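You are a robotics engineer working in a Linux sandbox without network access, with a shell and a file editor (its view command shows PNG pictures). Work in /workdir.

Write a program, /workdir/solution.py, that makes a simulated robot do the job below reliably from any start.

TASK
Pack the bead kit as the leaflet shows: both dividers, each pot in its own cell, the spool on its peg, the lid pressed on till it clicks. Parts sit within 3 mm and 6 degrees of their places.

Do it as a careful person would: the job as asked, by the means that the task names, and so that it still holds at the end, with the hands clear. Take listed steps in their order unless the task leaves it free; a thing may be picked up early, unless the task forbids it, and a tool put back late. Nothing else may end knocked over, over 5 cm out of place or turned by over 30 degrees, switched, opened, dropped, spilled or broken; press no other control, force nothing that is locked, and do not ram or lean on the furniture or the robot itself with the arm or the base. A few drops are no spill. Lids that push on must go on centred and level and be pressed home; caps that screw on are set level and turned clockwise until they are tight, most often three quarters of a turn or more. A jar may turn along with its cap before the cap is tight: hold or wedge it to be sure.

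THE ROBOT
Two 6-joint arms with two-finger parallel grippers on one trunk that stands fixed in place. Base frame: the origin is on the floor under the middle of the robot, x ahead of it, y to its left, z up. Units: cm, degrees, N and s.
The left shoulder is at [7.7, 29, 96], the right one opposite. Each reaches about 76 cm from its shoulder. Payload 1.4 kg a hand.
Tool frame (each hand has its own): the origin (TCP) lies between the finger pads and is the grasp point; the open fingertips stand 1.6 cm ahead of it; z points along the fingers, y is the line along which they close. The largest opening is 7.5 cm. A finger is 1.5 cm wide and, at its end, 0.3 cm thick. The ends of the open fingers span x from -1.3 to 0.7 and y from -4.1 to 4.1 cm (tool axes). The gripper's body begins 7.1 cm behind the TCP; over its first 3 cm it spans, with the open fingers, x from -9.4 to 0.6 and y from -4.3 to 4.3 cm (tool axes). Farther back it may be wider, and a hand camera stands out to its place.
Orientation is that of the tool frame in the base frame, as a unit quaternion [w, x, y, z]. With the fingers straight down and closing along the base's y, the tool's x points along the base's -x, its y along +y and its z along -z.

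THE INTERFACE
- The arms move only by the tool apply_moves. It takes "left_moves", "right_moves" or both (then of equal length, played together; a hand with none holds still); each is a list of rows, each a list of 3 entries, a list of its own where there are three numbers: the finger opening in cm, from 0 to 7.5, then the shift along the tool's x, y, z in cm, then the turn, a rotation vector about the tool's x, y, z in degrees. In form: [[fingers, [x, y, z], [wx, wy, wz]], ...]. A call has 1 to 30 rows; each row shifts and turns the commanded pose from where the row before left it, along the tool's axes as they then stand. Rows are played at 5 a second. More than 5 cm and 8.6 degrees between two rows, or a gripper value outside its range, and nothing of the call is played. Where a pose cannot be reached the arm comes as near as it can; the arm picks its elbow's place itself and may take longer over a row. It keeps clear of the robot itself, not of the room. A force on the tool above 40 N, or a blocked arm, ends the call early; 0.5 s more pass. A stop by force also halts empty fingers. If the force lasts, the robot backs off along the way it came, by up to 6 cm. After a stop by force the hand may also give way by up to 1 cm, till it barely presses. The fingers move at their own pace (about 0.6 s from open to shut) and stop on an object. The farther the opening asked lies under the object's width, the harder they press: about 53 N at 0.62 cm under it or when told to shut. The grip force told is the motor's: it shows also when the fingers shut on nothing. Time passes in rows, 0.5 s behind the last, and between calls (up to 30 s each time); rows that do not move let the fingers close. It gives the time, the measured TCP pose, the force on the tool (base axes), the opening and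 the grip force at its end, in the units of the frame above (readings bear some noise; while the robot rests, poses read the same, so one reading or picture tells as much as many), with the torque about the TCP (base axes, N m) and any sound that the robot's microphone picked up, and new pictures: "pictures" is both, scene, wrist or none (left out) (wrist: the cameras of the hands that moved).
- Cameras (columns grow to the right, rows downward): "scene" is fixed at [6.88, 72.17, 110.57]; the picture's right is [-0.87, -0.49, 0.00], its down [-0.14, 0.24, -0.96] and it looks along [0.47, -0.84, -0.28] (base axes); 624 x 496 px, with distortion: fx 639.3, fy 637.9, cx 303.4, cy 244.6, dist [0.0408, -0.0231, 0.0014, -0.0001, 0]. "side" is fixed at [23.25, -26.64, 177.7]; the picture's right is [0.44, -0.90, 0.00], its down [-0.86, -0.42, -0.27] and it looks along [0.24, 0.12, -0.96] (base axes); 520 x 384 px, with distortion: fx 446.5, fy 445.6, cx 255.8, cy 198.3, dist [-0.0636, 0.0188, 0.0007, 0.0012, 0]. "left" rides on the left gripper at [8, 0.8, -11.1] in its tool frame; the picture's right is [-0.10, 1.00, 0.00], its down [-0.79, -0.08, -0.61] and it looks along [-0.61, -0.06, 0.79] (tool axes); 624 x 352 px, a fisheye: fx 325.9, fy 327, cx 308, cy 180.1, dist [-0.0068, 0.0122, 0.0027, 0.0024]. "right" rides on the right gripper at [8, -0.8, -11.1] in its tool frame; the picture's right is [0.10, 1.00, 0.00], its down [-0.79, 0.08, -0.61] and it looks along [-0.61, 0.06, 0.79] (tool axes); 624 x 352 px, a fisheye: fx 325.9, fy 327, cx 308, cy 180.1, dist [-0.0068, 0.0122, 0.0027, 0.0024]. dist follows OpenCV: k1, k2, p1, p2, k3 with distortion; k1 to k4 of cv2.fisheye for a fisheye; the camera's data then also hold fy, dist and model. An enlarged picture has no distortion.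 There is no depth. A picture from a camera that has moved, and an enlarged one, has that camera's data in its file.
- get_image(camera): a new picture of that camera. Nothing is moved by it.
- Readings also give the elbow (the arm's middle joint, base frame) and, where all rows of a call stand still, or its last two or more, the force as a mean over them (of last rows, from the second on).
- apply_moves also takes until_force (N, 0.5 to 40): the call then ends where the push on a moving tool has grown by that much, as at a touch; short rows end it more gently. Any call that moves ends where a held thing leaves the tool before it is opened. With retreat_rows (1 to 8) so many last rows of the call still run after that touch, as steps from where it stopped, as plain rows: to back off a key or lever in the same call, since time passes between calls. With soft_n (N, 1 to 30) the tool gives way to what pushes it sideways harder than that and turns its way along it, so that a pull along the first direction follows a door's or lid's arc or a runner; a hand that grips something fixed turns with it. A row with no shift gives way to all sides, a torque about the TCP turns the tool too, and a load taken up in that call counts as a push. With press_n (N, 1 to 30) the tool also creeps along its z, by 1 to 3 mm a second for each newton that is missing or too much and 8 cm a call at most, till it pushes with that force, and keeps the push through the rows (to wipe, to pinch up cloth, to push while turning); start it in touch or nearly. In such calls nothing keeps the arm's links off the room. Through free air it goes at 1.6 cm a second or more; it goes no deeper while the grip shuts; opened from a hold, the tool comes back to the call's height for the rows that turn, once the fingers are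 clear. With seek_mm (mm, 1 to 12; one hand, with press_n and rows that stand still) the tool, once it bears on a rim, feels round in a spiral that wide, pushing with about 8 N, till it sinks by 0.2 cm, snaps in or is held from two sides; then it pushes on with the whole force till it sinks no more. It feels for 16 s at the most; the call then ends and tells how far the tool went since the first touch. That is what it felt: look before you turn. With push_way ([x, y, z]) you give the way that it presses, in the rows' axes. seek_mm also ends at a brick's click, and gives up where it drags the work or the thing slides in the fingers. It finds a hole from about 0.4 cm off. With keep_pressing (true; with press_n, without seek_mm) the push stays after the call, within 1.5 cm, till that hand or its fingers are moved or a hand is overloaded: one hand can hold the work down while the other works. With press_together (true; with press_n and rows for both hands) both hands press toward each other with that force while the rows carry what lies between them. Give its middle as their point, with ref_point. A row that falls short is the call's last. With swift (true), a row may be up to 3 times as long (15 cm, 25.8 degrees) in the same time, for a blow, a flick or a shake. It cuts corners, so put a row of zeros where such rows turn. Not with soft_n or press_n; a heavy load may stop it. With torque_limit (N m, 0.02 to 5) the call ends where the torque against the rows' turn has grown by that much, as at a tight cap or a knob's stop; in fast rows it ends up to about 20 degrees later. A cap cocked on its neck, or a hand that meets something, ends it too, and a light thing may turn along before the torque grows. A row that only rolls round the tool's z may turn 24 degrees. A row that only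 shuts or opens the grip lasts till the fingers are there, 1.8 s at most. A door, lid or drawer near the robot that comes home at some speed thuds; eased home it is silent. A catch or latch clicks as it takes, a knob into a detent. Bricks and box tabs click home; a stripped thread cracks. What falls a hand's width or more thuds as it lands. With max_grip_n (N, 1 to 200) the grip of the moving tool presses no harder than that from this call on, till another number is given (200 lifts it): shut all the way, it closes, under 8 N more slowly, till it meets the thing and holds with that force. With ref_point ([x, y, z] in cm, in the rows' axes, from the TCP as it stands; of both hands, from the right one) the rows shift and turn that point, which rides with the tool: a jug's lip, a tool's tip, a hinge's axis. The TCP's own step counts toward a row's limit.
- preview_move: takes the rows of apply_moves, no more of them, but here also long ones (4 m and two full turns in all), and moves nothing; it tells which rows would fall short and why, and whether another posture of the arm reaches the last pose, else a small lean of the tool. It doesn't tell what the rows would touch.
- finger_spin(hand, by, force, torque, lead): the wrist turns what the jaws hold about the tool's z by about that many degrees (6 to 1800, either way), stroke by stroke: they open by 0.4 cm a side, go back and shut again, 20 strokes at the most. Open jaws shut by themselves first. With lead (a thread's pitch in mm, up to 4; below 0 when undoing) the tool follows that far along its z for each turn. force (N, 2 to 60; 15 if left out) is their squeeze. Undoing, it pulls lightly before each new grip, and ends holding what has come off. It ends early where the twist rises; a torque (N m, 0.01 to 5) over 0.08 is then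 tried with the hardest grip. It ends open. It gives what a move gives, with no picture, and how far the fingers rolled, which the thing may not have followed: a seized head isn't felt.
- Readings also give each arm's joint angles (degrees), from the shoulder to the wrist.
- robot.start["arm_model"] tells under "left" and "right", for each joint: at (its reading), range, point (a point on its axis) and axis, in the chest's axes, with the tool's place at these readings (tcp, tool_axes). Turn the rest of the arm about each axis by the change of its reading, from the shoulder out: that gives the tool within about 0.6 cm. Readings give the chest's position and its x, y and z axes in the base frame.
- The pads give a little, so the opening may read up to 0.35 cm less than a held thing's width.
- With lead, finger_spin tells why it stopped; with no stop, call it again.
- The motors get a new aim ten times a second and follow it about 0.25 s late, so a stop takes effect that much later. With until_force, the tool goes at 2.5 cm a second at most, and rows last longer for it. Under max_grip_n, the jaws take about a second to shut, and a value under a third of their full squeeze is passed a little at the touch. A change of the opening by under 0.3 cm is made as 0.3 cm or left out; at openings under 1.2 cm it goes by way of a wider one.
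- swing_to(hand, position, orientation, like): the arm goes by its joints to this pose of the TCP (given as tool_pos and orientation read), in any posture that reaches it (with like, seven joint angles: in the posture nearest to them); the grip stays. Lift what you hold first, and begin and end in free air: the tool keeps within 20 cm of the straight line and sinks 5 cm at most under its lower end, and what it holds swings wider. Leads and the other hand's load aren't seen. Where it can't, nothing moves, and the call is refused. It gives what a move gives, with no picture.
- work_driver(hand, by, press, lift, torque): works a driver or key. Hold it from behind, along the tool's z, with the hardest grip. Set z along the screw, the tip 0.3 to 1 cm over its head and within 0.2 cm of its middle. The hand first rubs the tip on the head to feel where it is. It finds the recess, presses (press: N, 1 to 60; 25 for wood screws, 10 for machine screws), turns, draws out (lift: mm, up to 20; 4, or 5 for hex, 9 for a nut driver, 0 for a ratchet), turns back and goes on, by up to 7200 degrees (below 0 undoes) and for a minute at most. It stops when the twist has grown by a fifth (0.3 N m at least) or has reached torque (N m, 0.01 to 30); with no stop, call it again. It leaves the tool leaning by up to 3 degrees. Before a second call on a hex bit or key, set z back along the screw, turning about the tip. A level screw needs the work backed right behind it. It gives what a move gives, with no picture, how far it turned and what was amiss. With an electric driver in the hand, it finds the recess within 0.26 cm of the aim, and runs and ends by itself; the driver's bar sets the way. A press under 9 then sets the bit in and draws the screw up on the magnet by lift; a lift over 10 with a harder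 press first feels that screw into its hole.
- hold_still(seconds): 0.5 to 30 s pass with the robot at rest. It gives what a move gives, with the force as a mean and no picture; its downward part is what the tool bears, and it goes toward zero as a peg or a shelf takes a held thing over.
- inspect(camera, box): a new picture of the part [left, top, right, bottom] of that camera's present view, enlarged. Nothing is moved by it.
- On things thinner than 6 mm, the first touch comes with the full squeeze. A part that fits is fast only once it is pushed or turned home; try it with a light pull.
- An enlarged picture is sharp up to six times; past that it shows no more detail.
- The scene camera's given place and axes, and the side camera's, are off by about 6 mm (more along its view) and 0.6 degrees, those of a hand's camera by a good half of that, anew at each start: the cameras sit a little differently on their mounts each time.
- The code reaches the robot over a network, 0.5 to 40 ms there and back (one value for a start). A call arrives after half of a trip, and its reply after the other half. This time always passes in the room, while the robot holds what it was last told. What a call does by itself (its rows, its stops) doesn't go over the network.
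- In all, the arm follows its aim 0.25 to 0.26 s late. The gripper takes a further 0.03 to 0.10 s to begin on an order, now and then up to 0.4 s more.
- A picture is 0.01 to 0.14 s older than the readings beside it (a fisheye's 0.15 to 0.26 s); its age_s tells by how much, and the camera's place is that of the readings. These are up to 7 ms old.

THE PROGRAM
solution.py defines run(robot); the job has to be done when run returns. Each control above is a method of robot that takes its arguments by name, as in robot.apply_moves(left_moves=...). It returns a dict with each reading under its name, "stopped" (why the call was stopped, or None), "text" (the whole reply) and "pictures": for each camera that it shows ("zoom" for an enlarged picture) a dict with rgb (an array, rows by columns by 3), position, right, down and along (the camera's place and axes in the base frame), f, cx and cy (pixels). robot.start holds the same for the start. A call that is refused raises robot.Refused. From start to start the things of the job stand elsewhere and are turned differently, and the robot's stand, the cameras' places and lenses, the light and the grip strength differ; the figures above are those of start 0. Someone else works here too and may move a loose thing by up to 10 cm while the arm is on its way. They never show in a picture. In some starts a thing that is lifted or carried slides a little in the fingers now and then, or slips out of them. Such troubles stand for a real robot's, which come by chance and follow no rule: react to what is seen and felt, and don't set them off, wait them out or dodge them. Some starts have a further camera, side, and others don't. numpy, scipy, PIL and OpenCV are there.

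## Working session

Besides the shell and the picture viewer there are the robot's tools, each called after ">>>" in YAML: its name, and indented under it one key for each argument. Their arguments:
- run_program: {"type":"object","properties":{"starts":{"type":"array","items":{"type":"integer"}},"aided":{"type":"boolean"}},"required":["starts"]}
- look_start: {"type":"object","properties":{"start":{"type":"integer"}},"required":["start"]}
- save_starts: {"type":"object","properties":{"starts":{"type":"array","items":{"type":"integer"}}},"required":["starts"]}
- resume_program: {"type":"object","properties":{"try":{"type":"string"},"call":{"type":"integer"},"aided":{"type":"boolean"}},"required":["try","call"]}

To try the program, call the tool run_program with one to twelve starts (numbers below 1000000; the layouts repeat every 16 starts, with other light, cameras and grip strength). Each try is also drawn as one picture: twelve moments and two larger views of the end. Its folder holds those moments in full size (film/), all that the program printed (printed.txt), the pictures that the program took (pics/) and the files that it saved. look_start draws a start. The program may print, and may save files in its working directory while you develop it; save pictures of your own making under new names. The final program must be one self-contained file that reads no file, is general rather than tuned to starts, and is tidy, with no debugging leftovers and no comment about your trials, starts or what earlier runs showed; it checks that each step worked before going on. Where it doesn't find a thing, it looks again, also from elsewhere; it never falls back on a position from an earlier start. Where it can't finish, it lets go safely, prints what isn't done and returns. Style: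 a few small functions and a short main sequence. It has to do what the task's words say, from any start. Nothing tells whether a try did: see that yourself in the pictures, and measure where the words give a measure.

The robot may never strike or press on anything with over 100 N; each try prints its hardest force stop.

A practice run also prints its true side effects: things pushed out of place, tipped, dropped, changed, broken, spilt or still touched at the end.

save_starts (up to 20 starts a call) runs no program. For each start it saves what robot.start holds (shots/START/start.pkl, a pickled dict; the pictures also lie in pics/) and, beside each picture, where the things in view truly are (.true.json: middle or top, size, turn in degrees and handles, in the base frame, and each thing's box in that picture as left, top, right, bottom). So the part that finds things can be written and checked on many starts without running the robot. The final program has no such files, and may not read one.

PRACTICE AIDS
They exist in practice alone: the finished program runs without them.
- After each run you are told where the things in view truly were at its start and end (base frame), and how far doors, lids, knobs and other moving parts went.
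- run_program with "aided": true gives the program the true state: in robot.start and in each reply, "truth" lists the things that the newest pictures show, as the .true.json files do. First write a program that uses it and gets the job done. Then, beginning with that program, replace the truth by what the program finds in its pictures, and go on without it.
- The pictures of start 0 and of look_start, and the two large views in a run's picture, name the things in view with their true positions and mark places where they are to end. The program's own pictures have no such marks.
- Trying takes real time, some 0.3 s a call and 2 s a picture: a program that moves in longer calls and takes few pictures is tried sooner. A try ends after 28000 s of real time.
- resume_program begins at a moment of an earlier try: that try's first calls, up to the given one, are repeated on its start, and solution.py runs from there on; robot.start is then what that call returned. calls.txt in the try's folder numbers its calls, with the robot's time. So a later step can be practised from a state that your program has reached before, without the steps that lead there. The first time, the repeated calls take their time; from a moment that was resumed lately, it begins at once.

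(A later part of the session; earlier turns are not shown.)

```bash
cd /workdir; cat src/a_geom.py src/b_vision.py
```

```text
"""Packs the bead kit: long divider, short divider, four pots, spool, lid.

Lengths are in cm and angles in degrees. A pose is a 4 x 4 matrix. A thing's own frame lies in the
middle of its underside; the case's x runs from the peg to the pots.
"""
from dataclasses import dataclass

import cv2
import numpy as np
from numpy.linalg import inv, norm
from scipy.optimize import least_squares


class Trouble(Exception):
    """A step did not work."""


# ---------------------------------------------------------------- geometry

def pose(x=0.0, y=0.0, z=0.0, rx=0.0, ry=0.0, rz=0.0):
    """The pose with this shift and rotation vector."""
    T = np.eye(4)
    T[:3, :3] = cv2.Rodrigues(np.radians([rx, ry, rz], dtype=float))[0]
    T[:3, 3] = x, y, z
    return T


def six(T):
    """Shift and rotation vector of a pose."""
    R = T[:3, :3]
    sine = np.array([R[2, 1] - R[1, 2], R[0, 2] - R[2, 0], R[1, 0] - R[0, 1]]) / 2
    angle = np.arctan2(norm(sine), (np.trace(R) - 1) / 2)
    turn = sine * angle / max(norm(sine), 1e-12) if angle < 3 else cv2.Rodrigues(R.copy())[0].ravel()
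    return np.r_[T[:3, 3], np.degrees(turn)]


def place(T, points):
    return np.asarray(points) @ T[:3, :3].T + T[:3, 3]


def yaw_of(T):
    return np.degrees(np.arctan2(T[1, 0], T[0, 0]))


def wrap(angle, period=360):
    return (angle + period / 2) % period - period / 2


def tool(x, y, z, yaw, pitch=0.0):
    """A tool pose with level jaws: the fingers point down, and by pitch toward the heading yaw."""
    return pose(x, y, z, rz=yaw) @ pose(ry=180 - pitch)


def prism(length, width, bottom, top, radius=0.01, x=0.0):
    """Corner points of an upright box with rounded sides; a cylinder if the radius is half the width."""
    count = 3 + int(4 * radius)
    angle = np.radians(np.concatenate([np.linspace(a, a + 90, count) for a in (0, 90, 180, 270)]))
    corner = np.repeat([[1, 1], [-1, 1], [-1, -1], [1, -1]], count, axis=0)
    xy = corner * [length / 2 - radius, width / 2 - radius] + radius * np.c_[np.cos(angle), np.sin(angle)]
    return np.vstack([np.c_[xy + [x, 0], np.full(len(xy), z)] for z in (bottom, top)])


# ---------------------------------------------------------------- the kit

TABLE, FLOOR, RIM = 74.0, 0.4, 3.0  # the heights of the table, and of the case's floor and rim above it
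WOOD_RGB = (180, 150, 105)
SEEN, WOOD, PURPLE, PALE, GREEN, TEAL, PINK, YELLOW, BLUE, ORANGE = (1 << bit for bit in range(10))
CONTENTS = GREEN | TEAL | PINK | YELLOW | BLUE | ORANGE
COLOURS = [  # the ranges of hue, saturation and brightness
    (WOOD, 20, 48, 0.27, 0.66, 55, 999), (PALE, 0, 360, 0, 0.26, 90, 999),
    (PURPLE, 254, 300, 0.14, 1, 55, 999), (PURPLE, -60, 16, 0.14, 0.36, 70, 160),
    (GREEN, 70, 142, 0.25, 1, 55, 999), (TEAL, 150, 188, 0.4, 1, 45, 999),
    (PINK, -26, -2, 0.47, 1, 60, 999), (PINK, -32, 2, 0.3, 1, 180, 999),
    (YELLOW, 31, 66, 0.63, 1, 60, 999), (YELLOW, 42, 66, 0.52, 1, 180, 999),
    (BLUE, 194, 222, 0.48, 1, 55, 999), (BLUE, 194, 222, 0.36, 1, 170, 999),
    (ORANGE, 5, 29, 0.62, 1, 60, 999), (ORANGE, 14, 29, 0.5, 1, 190, 999)]


@dataclass(eq=False)
class Thing:
    name: str
    size: tuple  # length, width, height
    faces: list  # for the search: (colours, length, width, height) of level faces; round if as long as wide
    shapes: list  # for the fit: (own colours, background colours, corner points) of convex parts
    grips: list  # where the finger pads may take it: (x, y, z, yaw, width)
    seat: np.ndarray = None  # its pose in the case
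    pose: np.ndarray = None  # where it was last seen
    foot: float = 0.0  # how high above the table it stands

    @property
    def round(self):
        return self.size[0] == self.size[1]

    def turned(self, T):
        """The poses in which it looks the same as at T."""
        return [T @ pose(rz=turn) for turn in range(0, 360, 15 if self.round else 360 if self.name == 'case' else 180)]


def divider(name, length, colour, yaw, off_centre):
    body = np.vstack([prism(length, 0.3, 0.23, 2.4), prism(length - 0.4, 0.12, 0, 0)])
    return Thing(name, (length, 0.3, 2.4), [(colour, length, 0.3, 2.3)],
                 [(colour, SEEN, body), (colour, SEEN, prism(length, 0.3, 2.4, 2.4))], [(off_centre, 0, 1.85, 0, 0.3)], pose(3, 0, FLOOR, rz=yaw), foot=0.6)


def pot(name, colour, x, y):
    cap = np.vstack([prism(3.78, 3.78, 3.28, 4.1, 1.89), prism(3.58, 3.58, 4.2, 4.2, 1.79)])
    return Thing(name, (3.8, 3.8, 4.2), [(colour, 3.8, 3.8, 4.2), (colour, 3.8, 3.8, 3.4)], [(colour, SEEN, cap)],
                 [(0, 0, 3.85, 0, 3.8)], pose(3 + 2.57 * x, 2.22 * y, FLOOR))


def make_kit():
    case = Thing('case', (16.6, 9.4, RIM), [(PURPLE | CONTENTS, 16.6, 9.4, z) for z in (0.1, RIM)],
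                 [(PURPLE, WOOD, np.vstack([prism(16.6, 9.4, 0.1, 2.9, 0.3), prism(16.4, 9.2, 0, RIM, 0.2)])),
                  (PURPLE, PURPLE, prism(0.3, 8.2, 2.8, 2.8, x=-2.15))],
                 [(0, y, 2.2, yaw, 0.3) for y in (-4.55, 4.55) for yaw in (0, 180)]
                 + [(-2.15, y, 2, yaw, 0.3) for y in (-1.5, 1.5) for yaw in (90, 270)])
    dividers = [divider('long divider', 9.9, PALE, 0, 0), divider('short divider', 8.7, GREEN, 90, 1.9)]
    pots = [pot('pink pot', PINK, -1, 1), pot('yellow pot', YELLOW, 1, 1),
            pot('blue pot', BLUE, -1, -1), pot('orange pot', ORANGE, 1, -1)]
    spool = Thing('spool', (4.6, 4.6, 4), [(PALE, 4.6, 4.6, 4), (TEAL | PALE, 4.4, 4.4, 2), (TEAL, 4.4, 4.4, 0.4)],
                  [(PALE, SEEN, prism(4.6, 4.6, 3.78, 4, 2.3)), (PALE | TEAL, SEEN, prism(4.6, 4.6, 0, 4, 2.3))],
                  [(0, 0, 3.7, 0, 4.6)], pose(-5.15, 0, FLOOR))
    lid = Thing('lid', (17.2, 10, 5.4), [(PURPLE | PALE, 17.2, 10, 0.4), (PURPLE | PALE, 17.2, 10, 3), (PURPLE, 6.2, 1.25, 5.1)],
                [(PURPLE | PALE, WOOD, np.vstack([prism(17.2, 10, 0, 0.85), prism(17, 9.8, 3, 3)])),
                 (PURPLE, SEEN, prism(6.2, 1.25, 4.55, 5.35, 0.15)), *[(SEEN, SEEN, prism(17.2, 10, z, z)) for z in (0, 0.85)]],
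                [(0, 0, 4.7, 0, 1.25), (0, 0, 4.7, 90, 6.2)], pose(z=2.3))
    return case, dividers, pots, spool, lid


# ---------------------------------------------------------------- pictures

def white_balance(rgb):
    """The gains that give the table top its standard colour."""
    hue, saturation, value = cv2.split(cv2.cvtColor(np.float32(rgb), cv2.COLOR_RGB2HSV))
    wood = (abs(hue - 36) < 19) & (abs(saturation - 0.45) < 0.22) & (value > 70)
    return np.float32(WOOD_RGB / np.median(rgb[wood], axis=0))


def project(lens, points):
    """Pixels of points that are given in the camera's frame."""
    off_axis = norm(points[..., :2], axis=-1, keepdims=True) + 1e-9
    angle = np.arctan2(off_axis, points[..., 2:])
    if lens.get('model') == 'fisheye':
        radius = angle * np.polyval([*lens['dist'][::-1], 1], angle ** 2)
    else:
        radius = np.tan(np.minimum(angle, 1.55))
    return points[..., :2] / off_axis * radius * [lens['f'], lens.get('fy', lens['f'])] + [lens['cx'], lens['cy']]


class View:
    """A picture, the colours that each pixel may show (none on the dark hands), and the pose of its camera."""

    def __init__(self, picture, camera, gains):
        self.lens, self.camera = picture, camera
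        self.rgb = cv2.GaussianBlur(np.float32(picture['rgb']) * gains, (0, 0), 0.7)
        hue, saturation, value = cv2.split(cv2.cvtColor(self.rgb, cv2.COLOR_RGB2HSV))
        self.colours = np.full(hue.shape, SEEN, np.uint16)
        for colour, first, last, pale, deep, dim, bright in COLOURS:
            self.colours[((hue - first) % 360 < last - first) & (saturation >= pale) & (saturation <= deep)
                         & (value > dim) & (value < bright)] |= colour
        self.colours[(value < 85) & (value * saturation < 30) & (self.colours & PURPLE == 0)] = 0

    def pixels(self, points):
        return project(self.lens, place(inv(self.camera), points))

    def scale(self, T):
        """Pixels to a centimetre at a pose."""
        return self.lens['f'] / norm(T[:3, 3] - self.camera[:3, 3])

    def shows(self, pixels, colours):
        return cv2.remap(self.colours, np.float32(pixels), None, cv2.INTER_NEAREST) & colours > 0


def evidence(views, colours, xs, ys, z):
    """A map of a level plane: 1 where it shows these colours, -1 where it doesn't, -0.5 where it is hidden."""
    points = np.stack(np.broadcast_arrays(xs, ys[:, None], z), axis=-1)
    hits, seen = np.sum([[view.shows(view.pixels(points), bits) for bits in (colours, SEEN)] for view in views], axis=0)
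    return np.float32(np.where(seen, 2 * hits / np.maximum(seen, 1) - 1, -0.5))


def template(length, width, yaw, cell):
    """Weights that favour a face and count against what lies around it."""
    steps = cell * np.arange(-int((np.hypot(length, width) / 2 + 1.5) / cell), 0.5)
    steps = np.r_[steps, -steps[-2::-1]]
    x, y, _ = np.moveaxis(place(pose(rz=-yaw), np.stack(np.broadcast_arrays(steps, steps[:, None], 0), axis=-1)), -1, 0)
    beyond = np.hypot(x, y) - length / 2 if length == width else np.maximum(abs(x) - length / 2, abs(y) - width / 2)
    inside, border = beyond < 0.05, (beyond > 0.2) & (beyond < 1.2)
    return np.float32(inside / inside.sum() - border / border.sum()) / 2


def search(views, thing, centre, span, yaws=range(0, 180, 3), taken=None):
    """The likeliest upright pose of a thing within span of a point and off a taken one, and its score from 0 to 1."""
    cell, border = 0.2, thing.size[0] / 2 + 2
    xs, ys = (c + np.arange(-s - border, s + border, cell) for c, s in zip(centre, np.broadcast_to(span, 2)))
    maps = [(evidence(views, colours, xs, ys, centre[2] + height), size) for colours, *size, height in thing.faces]
    best, cut = (None, -1.0), int(border / cell)
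    free = 1 if taken is None else norm(np.broadcast_arrays(xs - taken[0, 3], ys[:, None] - taken[1, 3]), axis=0) > 8
    for yaw in [0] if thing.round else yaws:
        scores = np.mean([cv2.filter2D(picture, -1, template(*size, yaw, cell)) for picture, size in maps], axis=0)
        _, score, _, (column, row) = cv2.minMaxLoc((scores * free)[cut:-cut, cut:-cut])
        if score > best[1]:
            best = pose(xs[column + cut], ys[row + cut], centre[2], rz=yaw), score
    return best


def outline(view, T, corners):
    """Points along the outline of a convex part, with their outward directions in the picture."""
    pixels = view.pixels(place(T, corners))
    hull = cv2.convexHull(np.float32(pixels), returnPoints=False).ravel()
    points, normals = [], []
    for a, b in zip(hull, np.roll(hull, -1)):
        dx, dy = pixels[b] - pixels[a]
        count = int(min(150, np.hypot(dx, dy) / 4 + 0.8))
        points += [corners[a] + (k + 0.5) / count * (corners[b] - corners[a]) for k in range(count)]
        normals += [np.array([dy, -dx]) / (np.hypot(dx, dy) + 1e-9)] * count
    return np.array(points), np.array(normals)


def find_edges(view, pixels, normals, reach, own, background):
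    """How far out along each normal the own colours end (nan: nowhere); before the same colour, a lit face."""
    steps = np.arange(-reach - 4, reach + 4.1, 0.5)
    lines = np.float32(pixels[:, None] + normals[:, None] * steps[:, None])
    rgb = cv2.remap(view.rgb, lines, None, cv2.INTER_LINEAR)
    change, inside, outside = rgb[:, 7:-9] - rgb[:, 9:-7], view.shows(lines, own), view.shows(lines, background)
    contrast, outside = (change.mean(axis=-1), outside) if own == background else (norm(change, axis=-1), outside & ~inside)
    score = contrast * (inside[:, 3:-13] & inside[:, 5:-11] & outside[:, 12:-4] & outside[:, 16:])
    rows, best = np.arange(len(pixels))[:, None], score.argmax(axis=1)[:, None]
    near = np.clip(best + np.arange(-2, 3), 0, score.shape[1] - 1)
    weight = contrast[rows, near] - contrast[rows, near].min(axis=1, keepdims=True) + 1e-6
    return np.where(score.max(axis=1) > 6, (weight * steps[8:-8][near]).sum(axis=1) / weight.sum(axis=1), np.nan)


def edges_near(view, thing, T, reach, heights):
    """Points of the thing's outline, their outward directions, the edges that the picture has near them,
    and how many points are in plain view."""
    found = []
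    for own, background, corners in thing.shapes:
        if own != background or reach < 0.3:
            points, normals = outline(view, T, corners)
            pixels = view.pixels(place(T, points))
            out = find_edges(view, pixels, normals, reach * view.scale(T), own, background)
            plain = view.shows(pixels[:, None] + normals[:, None] * [[-2], [4]], own | background).all(axis=1)
            found.append((points, normals, pixels + normals * out[:, None], plain))
    points, normals, edges, plain = map(np.concatenate, zip(*found))
    useful = np.digitize(place(T, points)[:, 2], heights) == 1
    good = useful & np.isfinite(edges[:, 0])
    return points[good], normals[good], edges[good], np.sum(useful & plain | good)


def refine(views, thing, guess, slack, reach=0.8, heights=(0, np.inf)):
    """Fits the thing's outlines between two heights to the pictures, within slack (six numbers, own axes) of a guess.

    Returns the pose and the share of the visible outline that the pictures bear out.
    """
    def misses(shift):
        T = guess @ pose(*shift)
        return np.concatenate([((view.pixels(place(T, points)) - edges) * normals).sum(axis=1) / view.scale(guess)
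                               for view, (points, normals, edges, _) in zip(views, found)]) / (reach / 3)

    shift = np.zeros(6)
    for reach in np.geomspace(reach, max(0.06, 2 / views[0].scale(guess)), 9):
        found = [edges_near(view, thing, guess @ pose(*shift), reach, heights) for view in views]
        if len(misses(shift)) < 12:
            return guess, 0.0
        for _ in range(3):
            miss = misses(shift)
            slope = np.transpose([(misses(shift + step) - miss) / 0.01 for step in 0.01 * np.eye(6)])
            weighted = slope.T * 30 * len(views) / len(miss) / (1 + miss ** 2)
            shift = shift - np.linalg.solve(weighted @ slope + np.diag(1 / np.square(slack)),
                                            weighted @ miss + shift / np.square(slack))
    return guess @ pose(*shift), np.sum(abs(misses(shift)) < 2) / max(40, sum(count for *_, count in found))
```

```bash
cd /workdir; cat src/c_arm.py src/d_hand.py
```

```text
# ---------------------------------------------------------------- the arms

JOINTS = [0, 1, 3, 4, 5, 6]
SHOULDER, ELBOW, WRIST = 1, 2, slice(3, 6)
BREAKAWAY = np.array([0.6, 1.1, 1.0, 0.8, 0.7, 0.7])
DRAG = np.array([0.3, 0.95, 0.5, 0.55, 0.6, 0.45])
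STIFFNESS = np.array([140, 140, 140, 35, 17.5, 17.5])  # N cm for a degree
HOME = np.array([0, 10, 97, 73, 90, 0])  # in this posture the joints' offsets turn the tool but don't shift it
SHAKE = [2, -1.7, 1.4, -1.2, 1, -0.85, 0.7, -0.55, 0.4, -0.25, 0]


class Arm:
    """Moves one arm by its joints. Poses are true poses: the joint readings plus their offsets."""

    def __init__(self, robot, side):
        model, chest = robot.start['arm_model'][side], robot.start['chest position']
        self.robot, self.side = robot, side
        self.at, self.axes = np.array(model['at'])[JOINTS], np.array(model['axis'])[JOINTS]
        self.axes /= norm(self.axes, axis=1, keepdims=True)
        self.pivots = np.array(model['point'])[JOINTS] + chest
        self.limits = (np.array(model['range'])[JOINTS] + [0.5, -0.5]).T
        self.low, self.high = self.limits + [[2.5], [-2.5]]
        self.low[ELBOW] = 24
        self.rest = pose(*np.add(model['tcp'], chest))
        self.rest[:3, :3] = cv2.Rodrigues(cv2.Rodrigues(np.array(model['tool_axes']).T)[0])[0]
        self.sag, self.opening, self.heard = np.zeros(6), 7.5, ''
        self.correct(np.zeros(6))
        self.read(robot.start)
        self.aim = self.q.copy()

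    def chain(self, q, tip=np.eye(4)):
        """The pose of the tool, or of a tip on it, at these joint angles, and its shift and turn for a degree of each."""
        T, axes, pivots = np.eye(4), [], []
        for axis, pivot, angle in zip(self.axes, self.pivots, q - self.at):
            axes.append(T[:3, :3] @ axis)
            pivots.append(place(T, pivot))
            turn = pose(0, 0, 0, *axis * angle)
            turn[:3, 3] = pivot - turn[:3, :3] @ pivot
            T = T @ turn
        T = T @ self.rest @ tip
        return T, np.vstack([np.radians(np.cross(axes, T[:3, 3] - pivots)).T, np.transpose(axes)])

    def correct(self, offset):
        self.offset, self.shift = offset, pose(*gap(self.chain(HOME + offset)[0], self.chain(HOME)[0])[:3])
        self.base = place(self.shift, self.pivots[0])[:2]

    def true_chain(self, q, tip=np.eye(4)):
        T, slope = self.chain(q + self.offset, tip)
        return self.shift @ T, slope

    def pose_at(self, q):
        return self.true_chain(q)[0]

    @property
    def pose(self):
        return self.pose_at(self.q)

    def bearing(self, point):
        return np.degrees(np.arctan2(point[1] - self.base[1], point[0] - self.base[0]))

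    def solve(self, goal, q=None):
        """The joint readings that come nearest to a pose, and how far they stay from it."""
        if q is None:
            q = np.array([self.axes[0, 2] * self.bearing(goal[:3, 3]), 40, 80, 50, 90, 0])
        weight = np.array([1, 1, 1, 0.35, 0.35, 0.35])
        for _ in range(14):
            T, slope = self.true_chain(q)
            miss, slope = weight * gap(T, goal), weight[:, None] * slope
            if norm(miss) < 0.005:
                break
            step = np.linalg.solve(slope.T @ slope + 1e-4 * np.eye(6), slope.T @ miss)
            q = np.clip(q + step * min(1, 30 / abs(step).max()), self.low, self.high)
        return q, norm(miss)

    def reaches(self, *goals):
        return all(self.solve(goal)[1] < 0.05 for goal in goals)

    def read(self, reply):
        """Takes in a reply; the tool's pose sharpens the rounded joint readings."""
        q = np.array(reply[self.side + '_joint angles'])[JOINTS]
        w, *v = reply[self.side + '_orientation']
        read = pose(*reply[self.side + '_tool_pos'], *np.multiply(v, 2 * np.degrees(np.arctan2(norm(v), w)) / norm(v)))
        T, slope = self.chain(q)
        sure = np.array([100, 100, 100, 25, 25, 25])
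        self.q = q + np.linalg.lstsq(np.vstack([slope * sure[:, None], 30 * np.eye(6)]),
                                     np.r_[gap(T, read) * sure, np.zeros(6)], rcond=None)[0]
        self.width = reply[self.side + '_gripper_width']
        self.heard += str(reply.get('heard') or '')

    def rows_to(self, aim):
        step = six(inv(self.chain(self.aim)[0]) @ self.chain(aim)[0]).reshape(2, 3)
        if max(norm(step, axis=1) / [4.5, 8]) > 1:
            return self.rows_to((self.aim + aim) / 2) + self.rows_to(aim)
        self.aim = aim
        return [[self.opening, *step.tolist()]]

    def play(self, aims):
        """Sends the motors through these joint angles, a row for each. Readings of idle joints are averaged."""
        old, alone = self.q, np.all(np.equal(aims, self.aim) | np.isclose(aims, self.q + self.sag), axis=0)
        rows = [row for aim in np.clip(aims, *self.limits) for row in self.rows_to(aim)]
        for first in range(0, len(rows), 30):
            reply = self.robot.apply_moves(**{self.side + '_moves': rows[first:first + 30]}, pictures='none')
            self.read(reply)
            if reply['stopped'] or 'out of reach' in reply['text']:
                self.aim = self.q.copy()
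                raise Trouble(reply['stopped'] or f'the {self.side} arm fell short')
        self.q = np.where(alone & (abs(self.q - old) < 0.4), (2 * old + self.q) / 3, self.q)

    def line(self, goal, pace=2.5):
        """The aims that take the tool straight to a pose, starting and ending gently."""
        start, (end, miss) = self.aim - self.sag, self.solve(goal)
        if miss > 3:
            raise Trouble(f'a pose is beyond the {self.side} arm')
        a, b = self.pose_at(start)[:3, 3], self.pose_at(end)[:3, 3]
        count = int(max(norm(b - a) / pace, abs(end - start).sum() / 9, abs(end - start).max() / 4.5)) + 2
        aims = []
        for share in np.cumsum(np.r_[0.5, np.ones(count - 2), 0.5]) / (count - 1):
            q = start + share * (end - start)
            T = self.pose_at(q)
            T[:3, 3] = a + share * (b - a)
            straight, miss = self.solve(T, q)
            aims.append((straight if miss < 0.05 else q) + self.sag)
        return aims

    def move(self, goal, pace=2.5):
        aims = self.line(goal, pace)
        self.play(aims + aims[-1:])

    def glide(self, goal, pace=0.6):
        """A short straight move in which each joint is led by as much as its friction holds it back."""
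        self.aim, sent = self.q + self.sag, self.aim
        aims = self.line(goal, pace)
        lead, self.aim = DRAG * np.clip((aims[-1] - self.aim) / 0.4, -1, 1), sent
        self.play([aim + lead for aim in aims + aims[-1:]])

    def settle(self, goal, pace=1.5):
        """Goes to a pose and ends with a dying shake, which frees the joints from their friction."""
        aims = self.line(goal, pace)
        self.play(aims + [aims[-1] + size * BREAKAWAY * [1, 1, -1, 1, 1, 1] for size in SHAKE])
        self.sag += 0.6 * np.clip(self.aim - self.q, -2, 2) - 0.6 * self.sag

    def raised(self, goal, height):
        """The pose from which the shoulder alone lowers the tool by height to a pose."""
        q = self.solve(goal)[0]
        q[SHOULDER] += height / self.true_chain(q)[1][2, SHOULDER]
        return self.pose_at(q)

    def sink(self, depth):
        """Lowers the tool by the shoulder alone, while friction locks the other joints. Gives how far it sank."""
        before, slope = self.true_chain(self.q)
        turn, aims = max(0.55, abs(depth / slope[2, SHOULDER])), np.tile(self.aim, (6, 1))
        leads = DRAG[SHOULDER] + turn * np.array([0.25, 0.5, 0.75, 1, 1, 1])
        aims[:, SHOULDER] = (self.q + self.sag)[SHOULDER] + np.sign(depth) * leads
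        self.play(list(aims))
        return before[2, 3] - self.pose[2, 3]

    def push(self, force):
        """Bears straight down with this force, by leading each joint as far as it gives under the load."""
        lead = -force * np.degrees(self.true_chain(self.q)[1][2]) / STIFFNESS
        goal = self.q + self.sag + lead
        self.play([*np.linspace(self.aim, goal, 6)[1:], goal, goal])

    def relax(self):
        self.play([self.q + self.sag])

    def grip(self, opening):
        self.opening = opening
        self.play([self.aim] * 2)

    def wrist_miss(self, goal, tip):
        """The turns of the wrist joints after which the shoulder alone would take the tip to a place and heading."""
        q, joints, parts = self.q.copy(), [1, 3, 4, 5], [0, 1, 2, 5]
        for _ in range(3):
            T, slope = self.true_chain(q, tip)
            q[joints] += np.linalg.solve(slope[parts][:, joints], gap(T, goal)[parts])
        return (q - self.q)[WRIST]

    def tap_wrist(self, turns, within):
        """Turns the wrist joints by small angles, in taps that just overcome their friction."""
        goal, strength, rest = self.q[WRIST] + turns, np.full(3, 0.75), self.q + self.sag
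        for _ in range(12):
            before, rest, tap = self.q[WRIST], rest.copy(), np.zeros(6)
            need = (goal - before) * (abs(goal - before) > within)
            if not need.any():
                return
            rest[WRIST] = np.where(need, goal + self.sag[WRIST], rest[WRIST])
            tap[WRIST] = np.sign(need) * strength + 0.8 * need
            self.play([rest + tap, rest, rest])
            share = (self.q[WRIST] - before) / np.where(need, need, np.inf)
            strength += (need != 0) * (0.2 * (share < 0.3) - 0.15 * (share > 1.5))


def gap(T, goal):
    """Shift and turn, in base axes, from one pose to another."""
    return np.r_[goal[:3, 3] - T[:3, 3], six(goal @ inv(T))[3:]]


# ---------------------------------------------------------------- the hands

FINGERTIP = np.array([0.62, 0.17, 1.6])
PAD = pose(z=-1.05)
CARRY = TABLE + 13


class Hand(Arm):
    """An arm with its camera and what it holds."""

    def __init__(self, robot, side):
        super().__init__(robot, side)
        self.lens = robot.start['pictures'][side]
        camera = pose(*self.lens['position'])
        camera[:3, :3] = np.transpose([self.lens[axis] for axis in ('right', 'down', 'along')])
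        self.mount = inv(self.pose) @ camera
        self.gains = white_balance(self.lens['rgb'])
        self.inward = -np.sign(self.base[1])
        self.held = self.hold = None  # the thing in the fingers and its pose in the tool frame

    @property
    def load(self):
        """The pose of the thing in the fingers."""
        return self.pose @ self.hold

    def look(self, points=None):
        """The camera's whole view, or an enlarged one of these points."""
        camera = self.pose @ self.mount
        if points is None:
            return View(self.robot.get_image(camera=self.side)['pictures'][self.side], camera, self.gains)
        pixels, size = project(self.lens, place(inv(camera), points)), np.array(self.lens['rgb'].shape[1::-1])
        box = np.r_[np.clip(pixels.min(axis=0) - 6, 0, size - 40), np.clip(pixels.max(axis=0) + 6, 40, size)]
        reply = self.robot.inspect(camera=self.side, box=box.astype(int).tolist())
        return View(reply['pictures']['zoom'], camera, self.gains)

    def perch(self, radius, inward, height, pitch=0):
        """The pose within reach that is nearest to one given in polar terms about the arm's own base."""
        return self.pose_at(self.solve(pose(*self.base, rz=inward * self.inward) @ tool(radius, 0, TABLE + height, 0, pitch))[0])

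    @property
    def lookout(self):
        """A pose out of the other hand's way, from which the camera watches the middle of the table."""
        x, y = self.base + [24, 0]
        return self.pose_at(self.solve(tool(x, y, TABLE + 28, np.degrees(np.arctan2(-y, 42 - x)), 35))[0])

    def park(self):
        """Goes to the lookout, and opens if empty."""
        goal, self.opening = self.lookout, 0 if self.held else 7.5
        if norm(gap(self.pose, goal) / [3, 3, 3, 15, 15, 15]) > 1 or self.width < self.opening - 0.5:
            self.travel(goal)

    def above(self, goal):
        """A pose at carrying height over a goal, nearer to the base if need be; None if there is none."""
        for back in (0, 2, 4):
            T = goal.copy()
            T[:3, 3] += place(pose(rz=self.bearing(T[:3, 3])), [-back, 0, max(0, CARRY - T[2, 3])])
            if self.reaches(T):
                return T

    def travel(self, goal):
        """Goes up, across and down to a pose."""
        away = gap(self.pose, goal)
        if norm(away[:2]) > 3 or norm(away[3:]) > 12:
            for T in (self.pose, goal):
                over = self.above(T)
                if T[2, 3] < CARRY - 1.5 and over is not None:
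                    self.move(over)
        self.move(goal)

    def touch_down(self):
        """Sinks until something stops the hand."""
        for _ in range(5):
            if self.sink(0.8) < 0.3:
                return

    def let_go(self):
        """Opens the fingers a little and lifts them clear."""
        self.relax()
        self.held = None
        self.grip(min(7.5, self.width + 1))
        self.glide(lifted(self.pose, 2))
        self.move(lifted(self.pose, 3.5))

    def withdraw(self):
        """Rises from wherever it was stopped, with its load if it still has one."""
        self.grip(self.opening)
        if self.held and self.width < 0.1:
            self.held.pose, self.held = flat(self.load, TABLE), None
        if self.pose[2, 3] < CARRY - 3:
            if not self.held:
                self.let_go()
            self.move(lifted(self.pose, max(1, CARRY - self.pose[2, 3])))

    def effort(self, T, opening, obstacles):
        """How awkward a pose is with the fingers this far apart; inf if the hand can't take it."""
        if abs(wrap(yaw_of(T) + 180 - self.bearing(T[:3, 3]))) > 112:
            return np.inf
        q, miss = self.solve(T)
        fingers = place(T, [[x, side * (opening / 2 + 0.35), z] for side in (-1, 1)
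                            for x, z in ((-0.7, 1.6), (0, 1.6), (0.7, 1.6), (-1.3, 0.5), (0, 0.5), (0.7, 0.5))])
        camera = place(T, self.mount[:3, 3] - [[0, 0, 0], [0, 0, 5]])
        if miss > 0.05 or camera[0, 2] < TABLE + 2.6:
            return np.inf
        room = min([2] + [min(*distance(fingers, other), *distance(camera, other) - 2.5) for other in obstacles])
        return (max(0, 70 - q[ELBOW], q[ELBOW] - 130) / 10) ** 2 + max(0, q[3] - 74) / 4 + (q[5] / 75) ** 2 + 1.5 / max(room, 0.01) - 0.75

    def find_fingertips(self):
        """Corrects the camera's place on the hand by where it sees the two open fingertips."""
        self.grip(7.5)
        tips = (FINGERTIP + [0, self.width / 2, 0]) * [[1, -1, 1], [1, 1, 1]]
        view = self.look(place(self.pose, tips * [1, 1.3, 1]))
        dark, seen = np.uint8(view.colours == 0), []
        scale = view.lens['f'] / 14.5
        for pixel in view.pixels(place(self.pose, tips)):
            left, top = np.maximum(pixel - 1.4 * scale, 0).astype(int)
            window = dark[top:int(pixel[1] + 1.4 * scale), left:int(pixel[0] + 1.4 * scale)]
            parts = cv2.connectedComponents(cv2.morphologyEx(window, cv2.MORPH_OPEN, np.ones((3, 3))))[1]
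            rows, columns = np.nonzero(parts == np.bincount(parts[-1], minlength=2)[1:].argmax() + 1)
            if len(rows) == 0 or rows.min() == 0:
                return False
            seen.append([left + columns[rows < rows.min() + 0.15 * scale].mean(), top + rows.min()])
        fit = least_squares(lambda shift: (project(view.lens, place(inv(pose(*shift) @ self.mount), tips)) - seen).ravel(),
                            np.zeros(3))
        if norm(fit.x) > 1.5 or norm(fit.fun) > 0.15 * scale:
            return False
        self.mount = pose(*fit.x) @ self.mount
        return True


def flat(T, height):
    """The pose set upright at this height."""
    return pose(T[0, 3], T[1, 3], height, rz=yaw_of(T))


def lifted(T, height):
    return pose(z=height) @ T


def around(thing, T, margin):
    length, width, height = thing.size
    return place(T, prism(length + 2 * margin, width + 2 * margin, 0, height, width / 2 + margin if thing.round else 0.01))


def distance(points, thing):
    """How far points are from the thing's box."""
    x, y, z = abs(place(inv(thing.pose), points) - [0, 0, thing.size[2] / 2]).T
    length, width, height = np.divide(thing.size, 2)
    beyond = [np.hypot(x, y) - length, z - height] if thing.round else [x - length, y - width, z - height]
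    return norm(np.maximum(beyond, 0), axis=0)
```

```bash
cd /workdir; cat src/e_bench.py src/f_move.py
```

```text
# ---------------------------------------------------------------- knowing where things are

class Bench:
    """The two hands and what is known of the things on the table."""

    def __init__(self, robot):
        self.hands = [Hand(robot, 'left'), Hand(robot, 'right')]
        self.case, self.dividers, self.pots, self.spool, self.lid = make_kit()
        self.rack = Thing('rack', (16, 10, 1.2), [], [], [])
        self.packed = []
        self.table, self.front, self.surveys = TABLE, None, 0
        self.sightings = []  # for each place of the case: (hand, joint readings, its pose seen from the tool)

    @property
    def loose(self):
        """The things that are still to be packed, in the leaflet's order."""
        return [thing for thing in (*self.dividers, *self.pots, self.spool, self.lid) if thing not in self.packed]

    def holder(self, thing):
        return next((hand for hand in self.hands if hand.held is thing), None)

    def other(self, hand):
        return self.hands[hand is self.hands[0]]

    def use(self, hand):
        self.other(hand).park()
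        return hand

    def obstacles(self, thing):
        for other in self.packed:
            other.pose = self.case.pose @ other.seat
        return [other for other in (*self.loose, *self.packed, self.case, self.rack) if other is not thing]

    def in_fingers_way(self, thing):
        """What the fingers must avoid with this thing. Low things are held by their top edges, clear of what they stand in."""
        return [other for other in self.obstacles(thing) if other in self.loose or thing.size[2] > RIM]

    def overview(self, hand):
        """Views of the table from above, from other places each time."""
        self.use(hand).opening, views, vary = 0, [], (self.surveys + 1) % 3 - 1
        for radius, inward, height, pitch in ((34, 40, 30, 5), (36, 5, 32, 25), (24, -10, 28, 0)):
            hand.travel(hand.perch(radius + 2 * vary, inward - 8 * vary, height, pitch))
            views.append(hand.look())
        return views

    def find(self, views, thing, *where, **options):
        T, score = search(views, thing, *where, **options)
        note('find', thing.name, six(T), score)
        if score < 0.2:
            raise Trouble(f'the {thing.name} is not to be seen')
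        thing.pose = T

    def survey(self):
        """Finds the case, the loose things and the table's front edge."""
        views = [view for hand in self.hands for view in self.overview(hand)]
        self.surveys += 1
        case, (long, short) = self.case, self.dividers
        self.find(views, case, case.pose[:3, 3], 20, yaw_of(case.pose) + np.arange(-87, 90, 3))
        for thing in [thing for thing in self.loose[::-1] if not self.holder(thing)]:
            if thing is long:
                near = short.pose if long.pose is None else long.pose
                self.find(views, long, near[:3, 3], (7, 1.5), yaw_of(near) + np.arange(-6, 7, 3))
            elif thing.round:
                self.find(views, thing, (50, -4, self.table), (28, 44))
                thing.foot = FLOOR * (distance(place(thing.pose, [[0, 0, 1]]), case)[0] == 0)
            else:
                self.find(views, thing, (50, 8, self.table + thing.foot), (28, 42), taken=case.pose if thing is self.lid else None)
        if self.rack.pose is None:
            xs = np.arange(15, 50, 0.5)
            self.front = xs[np.argmax(np.median(evidence(views, WOOD, xs, np.arange(-25, 25), self.table), axis=0) > 0)]
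            self.rack.pose = pose(*(long.pose + short.pose)[:2, 3] / 2, self.table, rz=yaw_of(short.pose))
            note('front', self.front)

    def calibrate(self):
        """Works out each arm's joint offsets from how its camera sees the case in several postures."""
        case, sightings = self.case, []
        for hand in self.hands:
            self.use(hand).opening = 0
            for side in ((0, 28, 5), (55, 22, -5), (-55, 21, 20), None):
                hand.travel(viewpoint(hand, case.pose[:3, 3], *side) if side else hand.lookout)
                guess = search([hand.look()], case, case.pose[:3, 3], 12, yaw_of(case.pose) + np.arange(-15, 16, 3))[0]
                view = hand.look(around(case, guess, 2))
                seen, support = max((refine([view], case, guess @ pose(rz=half), (2, 2, 3, 6, 6, 8), 2) for half in (0, 180)),
                                    key=lambda fit: fit[1])
                note('calibrate', hand.side, six(seen), support)
                if support > 0.7:
                    sightings.append((hand, hand.q, inv(hand.pose) @ seen))
                    worst = self.solve_offsets([*self.sightings, sightings])
        if len(sightings) < 5 or worst > 8:
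            raise Trouble('the views of the case disagree')
        self.sightings.append(sightings)

    def solve_offsets(self, places):
        """Fits the joint offsets, the table's height and the case's places to the sightings. Gives the worst miss."""
        def misses(x):
            for k, hand in enumerate(self.hands):
                hand.correct(x[6 * k:6 * k + 6])
            found = [x[:12] / np.tile([0.8, 0.8, 1.2, 3, 1.8, 2.2], 2), x[12:13] / 0.4]
            for sightings, (dx, dy, turn) in zip(places, x[13:].reshape(-1, 3)):
                seen = [hand.pose_at(q) @ T for hand, q, T in sightings]
                self.case.pose = flat(seen[0], TABLE + x[12]) @ pose(dx, dy, rz=turn)
                found += [gap(T, self.case.pose) / [0.12, 0.12, 0.12, 0.3, 0.3, 0.2] for T in seen]
            return np.concatenate(found)

        start = np.r_[self.hands[0].offset, self.hands[1].offset, self.table - TABLE, np.zeros(3 * len(places))]
        x = least_squares(misses, start, loss='soft_l1', f_scale=2, max_nfev=15).x
        self.table = TABLE + x[12]
        if len(places[-1]) >= 5: note('offsets', x[:13], 'rms', np.sqrt(np.mean(misses(x)[13:] ** 2)), 'max', abs(misses(x)).max())
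        return abs(misses(x)).max()

    def sight(self, hand, thing, span):
        """Measures a thing within span of its last place; True if it is there."""
        view = hand.look(around(thing, thing.pose, span) if span < 5 else None)
        yaws = yaw_of(thing.pose) + np.arange(-3 * span, 3 * span + 1, 1.5)
        guess, score = search([view], thing, (*thing.pose[:2, 3], self.table + thing.foot), span, yaws)
        if thing.round:
            guess = guess @ pose(rz=yaw_of(thing.pose))
        if thing in self.dividers:
            seen, support = refine([view], thing, guess, (2, 2, 0.05, 0.1, 0.1, 8), 0.5, (guess[2, 3] + 2.2, np.inf))
        else:
            seen, support = refine([view], thing, guess, (2, 2, 0.2, 0.3, 0.3, 8))
        note('sight', thing.name, six(seen), 'moved', gap(thing.pose, seen)[:3], 'score', score, 'support', support)
        if score + support > 0.85:
            thing.pose = seen
        return score + support > 0.85

    def watch(self, eye, points):
        """An enlarged view of the case and these points. A hand with a load says where the case is; an idle one
        has its camera placed to agree."""
        case, guess = self.case, flat(self.case.pose, self.table)
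        view = eye.look(np.vstack([around(case, guess, 0.8 if eye.held else 1.5), points]))
        slack = (1, 1, 0.15, 0.3, 0.3, 4) if eye.held else (1.5, 1.5, 1, 0.5, 0.5, 1)
        heights = (0, self.table + (2 if self.holder(self.lid) else 9))
        seen, support = refine([view], case, guess, slack, 1.2, heights)
        if support < 0.55:
            guess = search([view], case, guess[:3, 3], 5, yaw_of(guess) + np.arange(-9, 10, 3))[0]
            seen, support = max((seen, support), refine([view], case, guess, slack, 1.2, heights), key=lambda fit: fit[1])
        note('  case', eye.side, gap(case.pose, seen), 'support', support)
        if support < 0.4:
            raise Trouble('the case is not where it was')
        if eye.held:
            case.pose = seen
        view.camera = case.pose @ inv(seen) @ view.camera
        return view

    def observe(self, hand):
        """Measures the case, and the thing that is held over it, from two sides. Gives the thing's pose in the case."""
        thing, other = hand.held, self.other(hand)
        points = around(thing, hand.load, 0.8)
        views = [self.watch(eye, points) for eye in ([other] if thing is self.lid else [hand, other])]
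        slack = (0.5, 0.5, 0.3, 0.3, 0.3, 0.01) if thing.round else (0.5, 0.05, 0.3, 0.03, 4, 0.15)
        if thing is self.lid:
            slack = (0.5, 0.3, 0.2, 0.3, 0.7, 0.4)
        seen, support = refine(views, thing, hand.load, slack, 0.7, (self.case.pose[2, 3] + 2.5, np.inf))
        note('SEEN', thing.name, offness(inv(self.case.pose) @ seen, thing), 'change', six(inv(hand.load) @ seen), 'support', support)
        if support < 0.3:
            raise Trouble(f'the {thing.name} is not where it was held')
        hand.hold = inv(hand.pose) @ seen
        return inv(self.case.pose) @ seen

    def check(self):
        """Looks at the pots and the spool in the case, or the last divider; what is off its place counts as loose again."""
        for hand in self.hands:
            hand.park()
        views = [self.watch(eye, around(self.case, lifted(self.case.pose, 2), 0)) for eye in self.hands]
        for thing in [thing for thing in self.packed if thing.round] or self.packed[-1:]:
            seat = self.case.pose @ thing.seat
            slack = (0.5, 0.5, 0.05, 0.1, 0.1, 0.01) if thing.round else (0.05, 0.05, 0.5, 0.03, 3, 0.15)
            thing.pose, support = refine(views, thing, seat, slack, 0.7, (seat[2, 3] + 2.1, np.inf))
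            note('CHECK', thing.name, six(inv(seat) @ thing.pose), support)
            if norm(gap(seat, thing.pose)[:3]) > 0.24 or support < 0.35:
                self.packed.remove(thing)
                thing.foot = thing.pose[2, 3] - self.table


def viewpoint(hand, target, turn, height, pitch):
    """A pose from which the hand's camera sees a point from about this side, height and slant."""
    for share in (1, 0.6, 0.3, 0):
        for slant in range(pitch, 45, 5):
            away = height / np.cos(np.radians(25 + slant))
            T = (pose(*target) @ tool(0, 0, 0, hand.bearing(target) + share * turn, slant)
                 @ pose(0.42 * away - 8, 0, 11.1 - 0.91 * away))
            if hand.effort(T, 0, []) < 4:
                return T
    raise Trouble('the case is out of reach')


# ---------------------------------------------------------------- moving things

EASY, AWKWARD = 10, 60  # bounds on the effort of taking a thing somewhere


def stretch(bench, point):
    """How far the two arms have to stretch to work at a point."""
    left, right = (norm(hand.base - point) for hand in bench.hands)
    return (max(0, left - 43) / 3) ** 2 + (max(0, right - 45) / 5) ** 2


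def in_the_way(bench, thing, T):
    """What keeps a thing from standing at a pose; the rack stands for the table's edge too."""
    length, width, _ = thing.size
    covered = place(T, [[x, y, 1] for x in np.linspace(-length, length, 9) / 2 for y in np.linspace(-width, width, 5) / 2])
    if covered[:, 0].min() < bench.front + 2:
        return [bench.rack]
    return [other for other in bench.obstacles(thing) if other not in bench.packed and distance(covered, other).min() < 2.5]


def table_points(bench):
    return [np.array([x, y]) for x in np.arange(bench.front + 4, 56) for y in np.arange(-36, 30)]


def free_spots(bench, thing, cost):
    """Free places on the table for a thing, the cheapest few for each of its headings, as (cost, pose) pairs."""
    points, spots = sorted(table_points(bench), key=cost), []
    for yaw in [0] if thing.round else range(0, 180, 30):
        chosen = []
        for point in points:
            T = pose(*point, bench.table, rz=yaw)
            if len(chosen) < 3 and all(norm(point - other) > 6 for other in chosen) and not in_the_way(bench, thing, T):
                chosen.append(point)
                spots += [(cost(point), turned) for turned in thing.turned(T)]
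    return spots


def aside(hand, T, clearance):
    """A cost for places that favours those within easy reach of a hand, but clear of a pose."""
    return lambda point: max(0, clearance - norm(point - T[:2, 3])) + norm(point - hand.base - [34, 0]) / 20


def between(bench, takers):
    """A cost for places that favours those near the case which both hands can reach, the takers with ease."""
    return lambda point: norm(point - bench.case.pose[:2, 3]) / 10 + sum(
        (max(0, norm(point - hand.base) - (44 if hand in takers else 54)) / 3) ** 2 for hand in bench.hands)


def spread(thing, width):
    """How far the fingers open to take a thing; in the case there is little room."""
    return min(7.5, width + (1.2 if thing.round and thing.foot else 3))


def plan(bench, hands, thing, targets, pitches, least):
    """The easiest way to take a thing to one of the targets, which are (cost, pose) pairs.

    Gives the hand, the thing's pose now, the target, its pose in the hand and the width held; or None.
    """
    obstacles, best = bench.in_fingers_way(thing), None
    for pitch in pitches:
        for hand in [hand for hand in hands if not hand.held]:
            for x, y, z, yaw, width in thing.grips:
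                grasp, cost, ends = tool(x, y, z, yaw, pitch) @ PAD, pitch / 20 + 10 * (width > 6), []
                for options, opening in (([(0, T) for T in thing.turned(thing.pose)], spread(thing, width)), (targets, width + 0.8)):
                    if cost < least:
                        effort, T = min(((extra + hand.effort(T @ grasp, opening, obstacles), T) for extra, T in options),
                                        key=lambda option: option[0])
                        cost, ends = cost + effort, ends + [T]
                if cost < least:
                    best, least = (hand, *ends, inv(grasp), width), cost
    note('plan', thing.name, least, best and (best[0].side, six(best[2])[[0, 1, 5]], 'pitch', round(np.degrees(np.arccos(min(1, -best[3][2, 2]))))))
    return best


def pick_up(bench, thing, way):
    """Takes a thing in the planned way; False if it was not there."""
    hand, thing.pose, _, hold, width = way
    bench.use(hand).opening = spread(thing, width)
    expected = thing.pose
    hand.travel(expected @ inv(hold) @ pose(z=-5))
    if not bench.sight(hand, thing, 2.5):
        bench.sight(hand, thing, 12) or bench.survey()
        return False
    grasp = thing.pose @ inv(hold)
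    if norm(gap(expected, thing.pose)[:2]) > 2 or not hand.reaches(grasp):
        return False
    hand.settle(grasp @ pose(z=-2.7))
    for _ in range(3):
        hand.glide(grasp)
        if norm(gap(hand.pose, grasp)[:3]) < 0.35:
            break
    along, _, depth = (inv(hand.pose) @ grasp)[:3, 3]
    hand.grip(0)
    note('gripped', hand.width, six(inv(hand.pose) @ grasp), 'q', hand.q)
    if not max(0.1, width - 0.6) < hand.width < width + 0.6:
        hand.grip(spread(thing, width))
        hand.move(grasp @ pose(z=-5))
        return False
    hand.held, hand.hold = thing, pose(along, 0, depth) @ hold
    hand.glide(lifted(hand.pose, 1.5))
    hand.move(lifted(hand.pose, 2.5))
    return True


def set_down(bench, hand, target):
    thing, goal = hand.held, target @ inv(hand.hold)
    hand.travel(lifted(goal, 2.5))
    hand.glide(hand.raised(goal, 1))
    hand.touch_down()
    note('set down', gap(hand.pose, goal))
    thing.pose, thing.foot = flat(hand.load, bench.table), 0
    hand.let_go()


def shift(bench, thing, targets):
    """Takes a thing to one of the targets on the table."""
    for _ in range(5):
        way = plan(bench, bench.hands, thing, targets, (0, 10, 20, 30, 40, 50, 55, 60), AWKWARD)
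        if way is None:
            break
        if pick_up(bench, thing, way):
            return set_down(bench, way[0], way[2])
    raise Trouble(f'the {thing.name} could not be picked up')


def put_away(bench, hand):
    """Stands the held thing on the table, well clear of the case."""
    thing, obstacles = hand.held, bench.obstacles(hand.held)
    spots = free_spots(bench, thing, aside(hand, bench.case.pose, 0 if thing is bench.case else 28))
    set_down(bench, hand, min(spots, key=lambda spot: spot[0] + hand.effort(spot[1] @ inv(hand.hold), hand.width + 1, obstacles))[1])


def fetch(bench, thing, hands):
    """Picks a thing up for packing, by way of the table if it stands far off. Gives the hand."""
    least = AWKWARD if thing in bench.dividers else EASY
    for _ in range(6):
        way = plan(bench, hands, thing, [(0, T) for T in thing.turned(bench.case.pose @ thing.seat)], (0, 10, 20), least)
        if way is None and least == AWKWARD:
            break
        if way is None:
            shift(bench, thing, free_spots(bench, thing, between(bench, hands)))
            least = AWKWARD
        elif pick_up(bench, thing, way):
            return way[0]
    raise Trouble(f'the {thing.name} could not be picked up')


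def turn_case(bench, divider):
    """Stands the case within easy reach, with this divider's slots in line with the left arm."""
    case, hand, spots = bench.case, bench.hands[0], []
    slots = case.pose @ divider.seat
    if abs(wrap(yaw_of(slots) - hand.bearing(slots[:2, 3]), 180)) < 4 and stretch(bench, slots[:2, 3]) < 6:
        return
    for point in table_points(bench):
        if stretch(bench, point) < 12:
            for half in (0, 180):
                T = flat(pose(*point, rz=hand.bearing(point) + half) @ inv(divider.seat), bench.table)
                things = in_the_way(bench, case, T)
                if all(thing.round for thing in things):
                    spots.append((stretch(bench, point) + 2 * len(things), T, things))
    if not spots:
        raise Trouble('there is no room for the case')
    _, T, things = min(spots, key=lambda spot: spot[0])
    note('case to', six(T), 'cost', _, [thing.name for thing in things])
    for thing in things:
        shift(bench, thing, free_spots(bench, thing, aside(bench.hands[1], T, 17)))
    shift(bench, case, [(0, T)])
```

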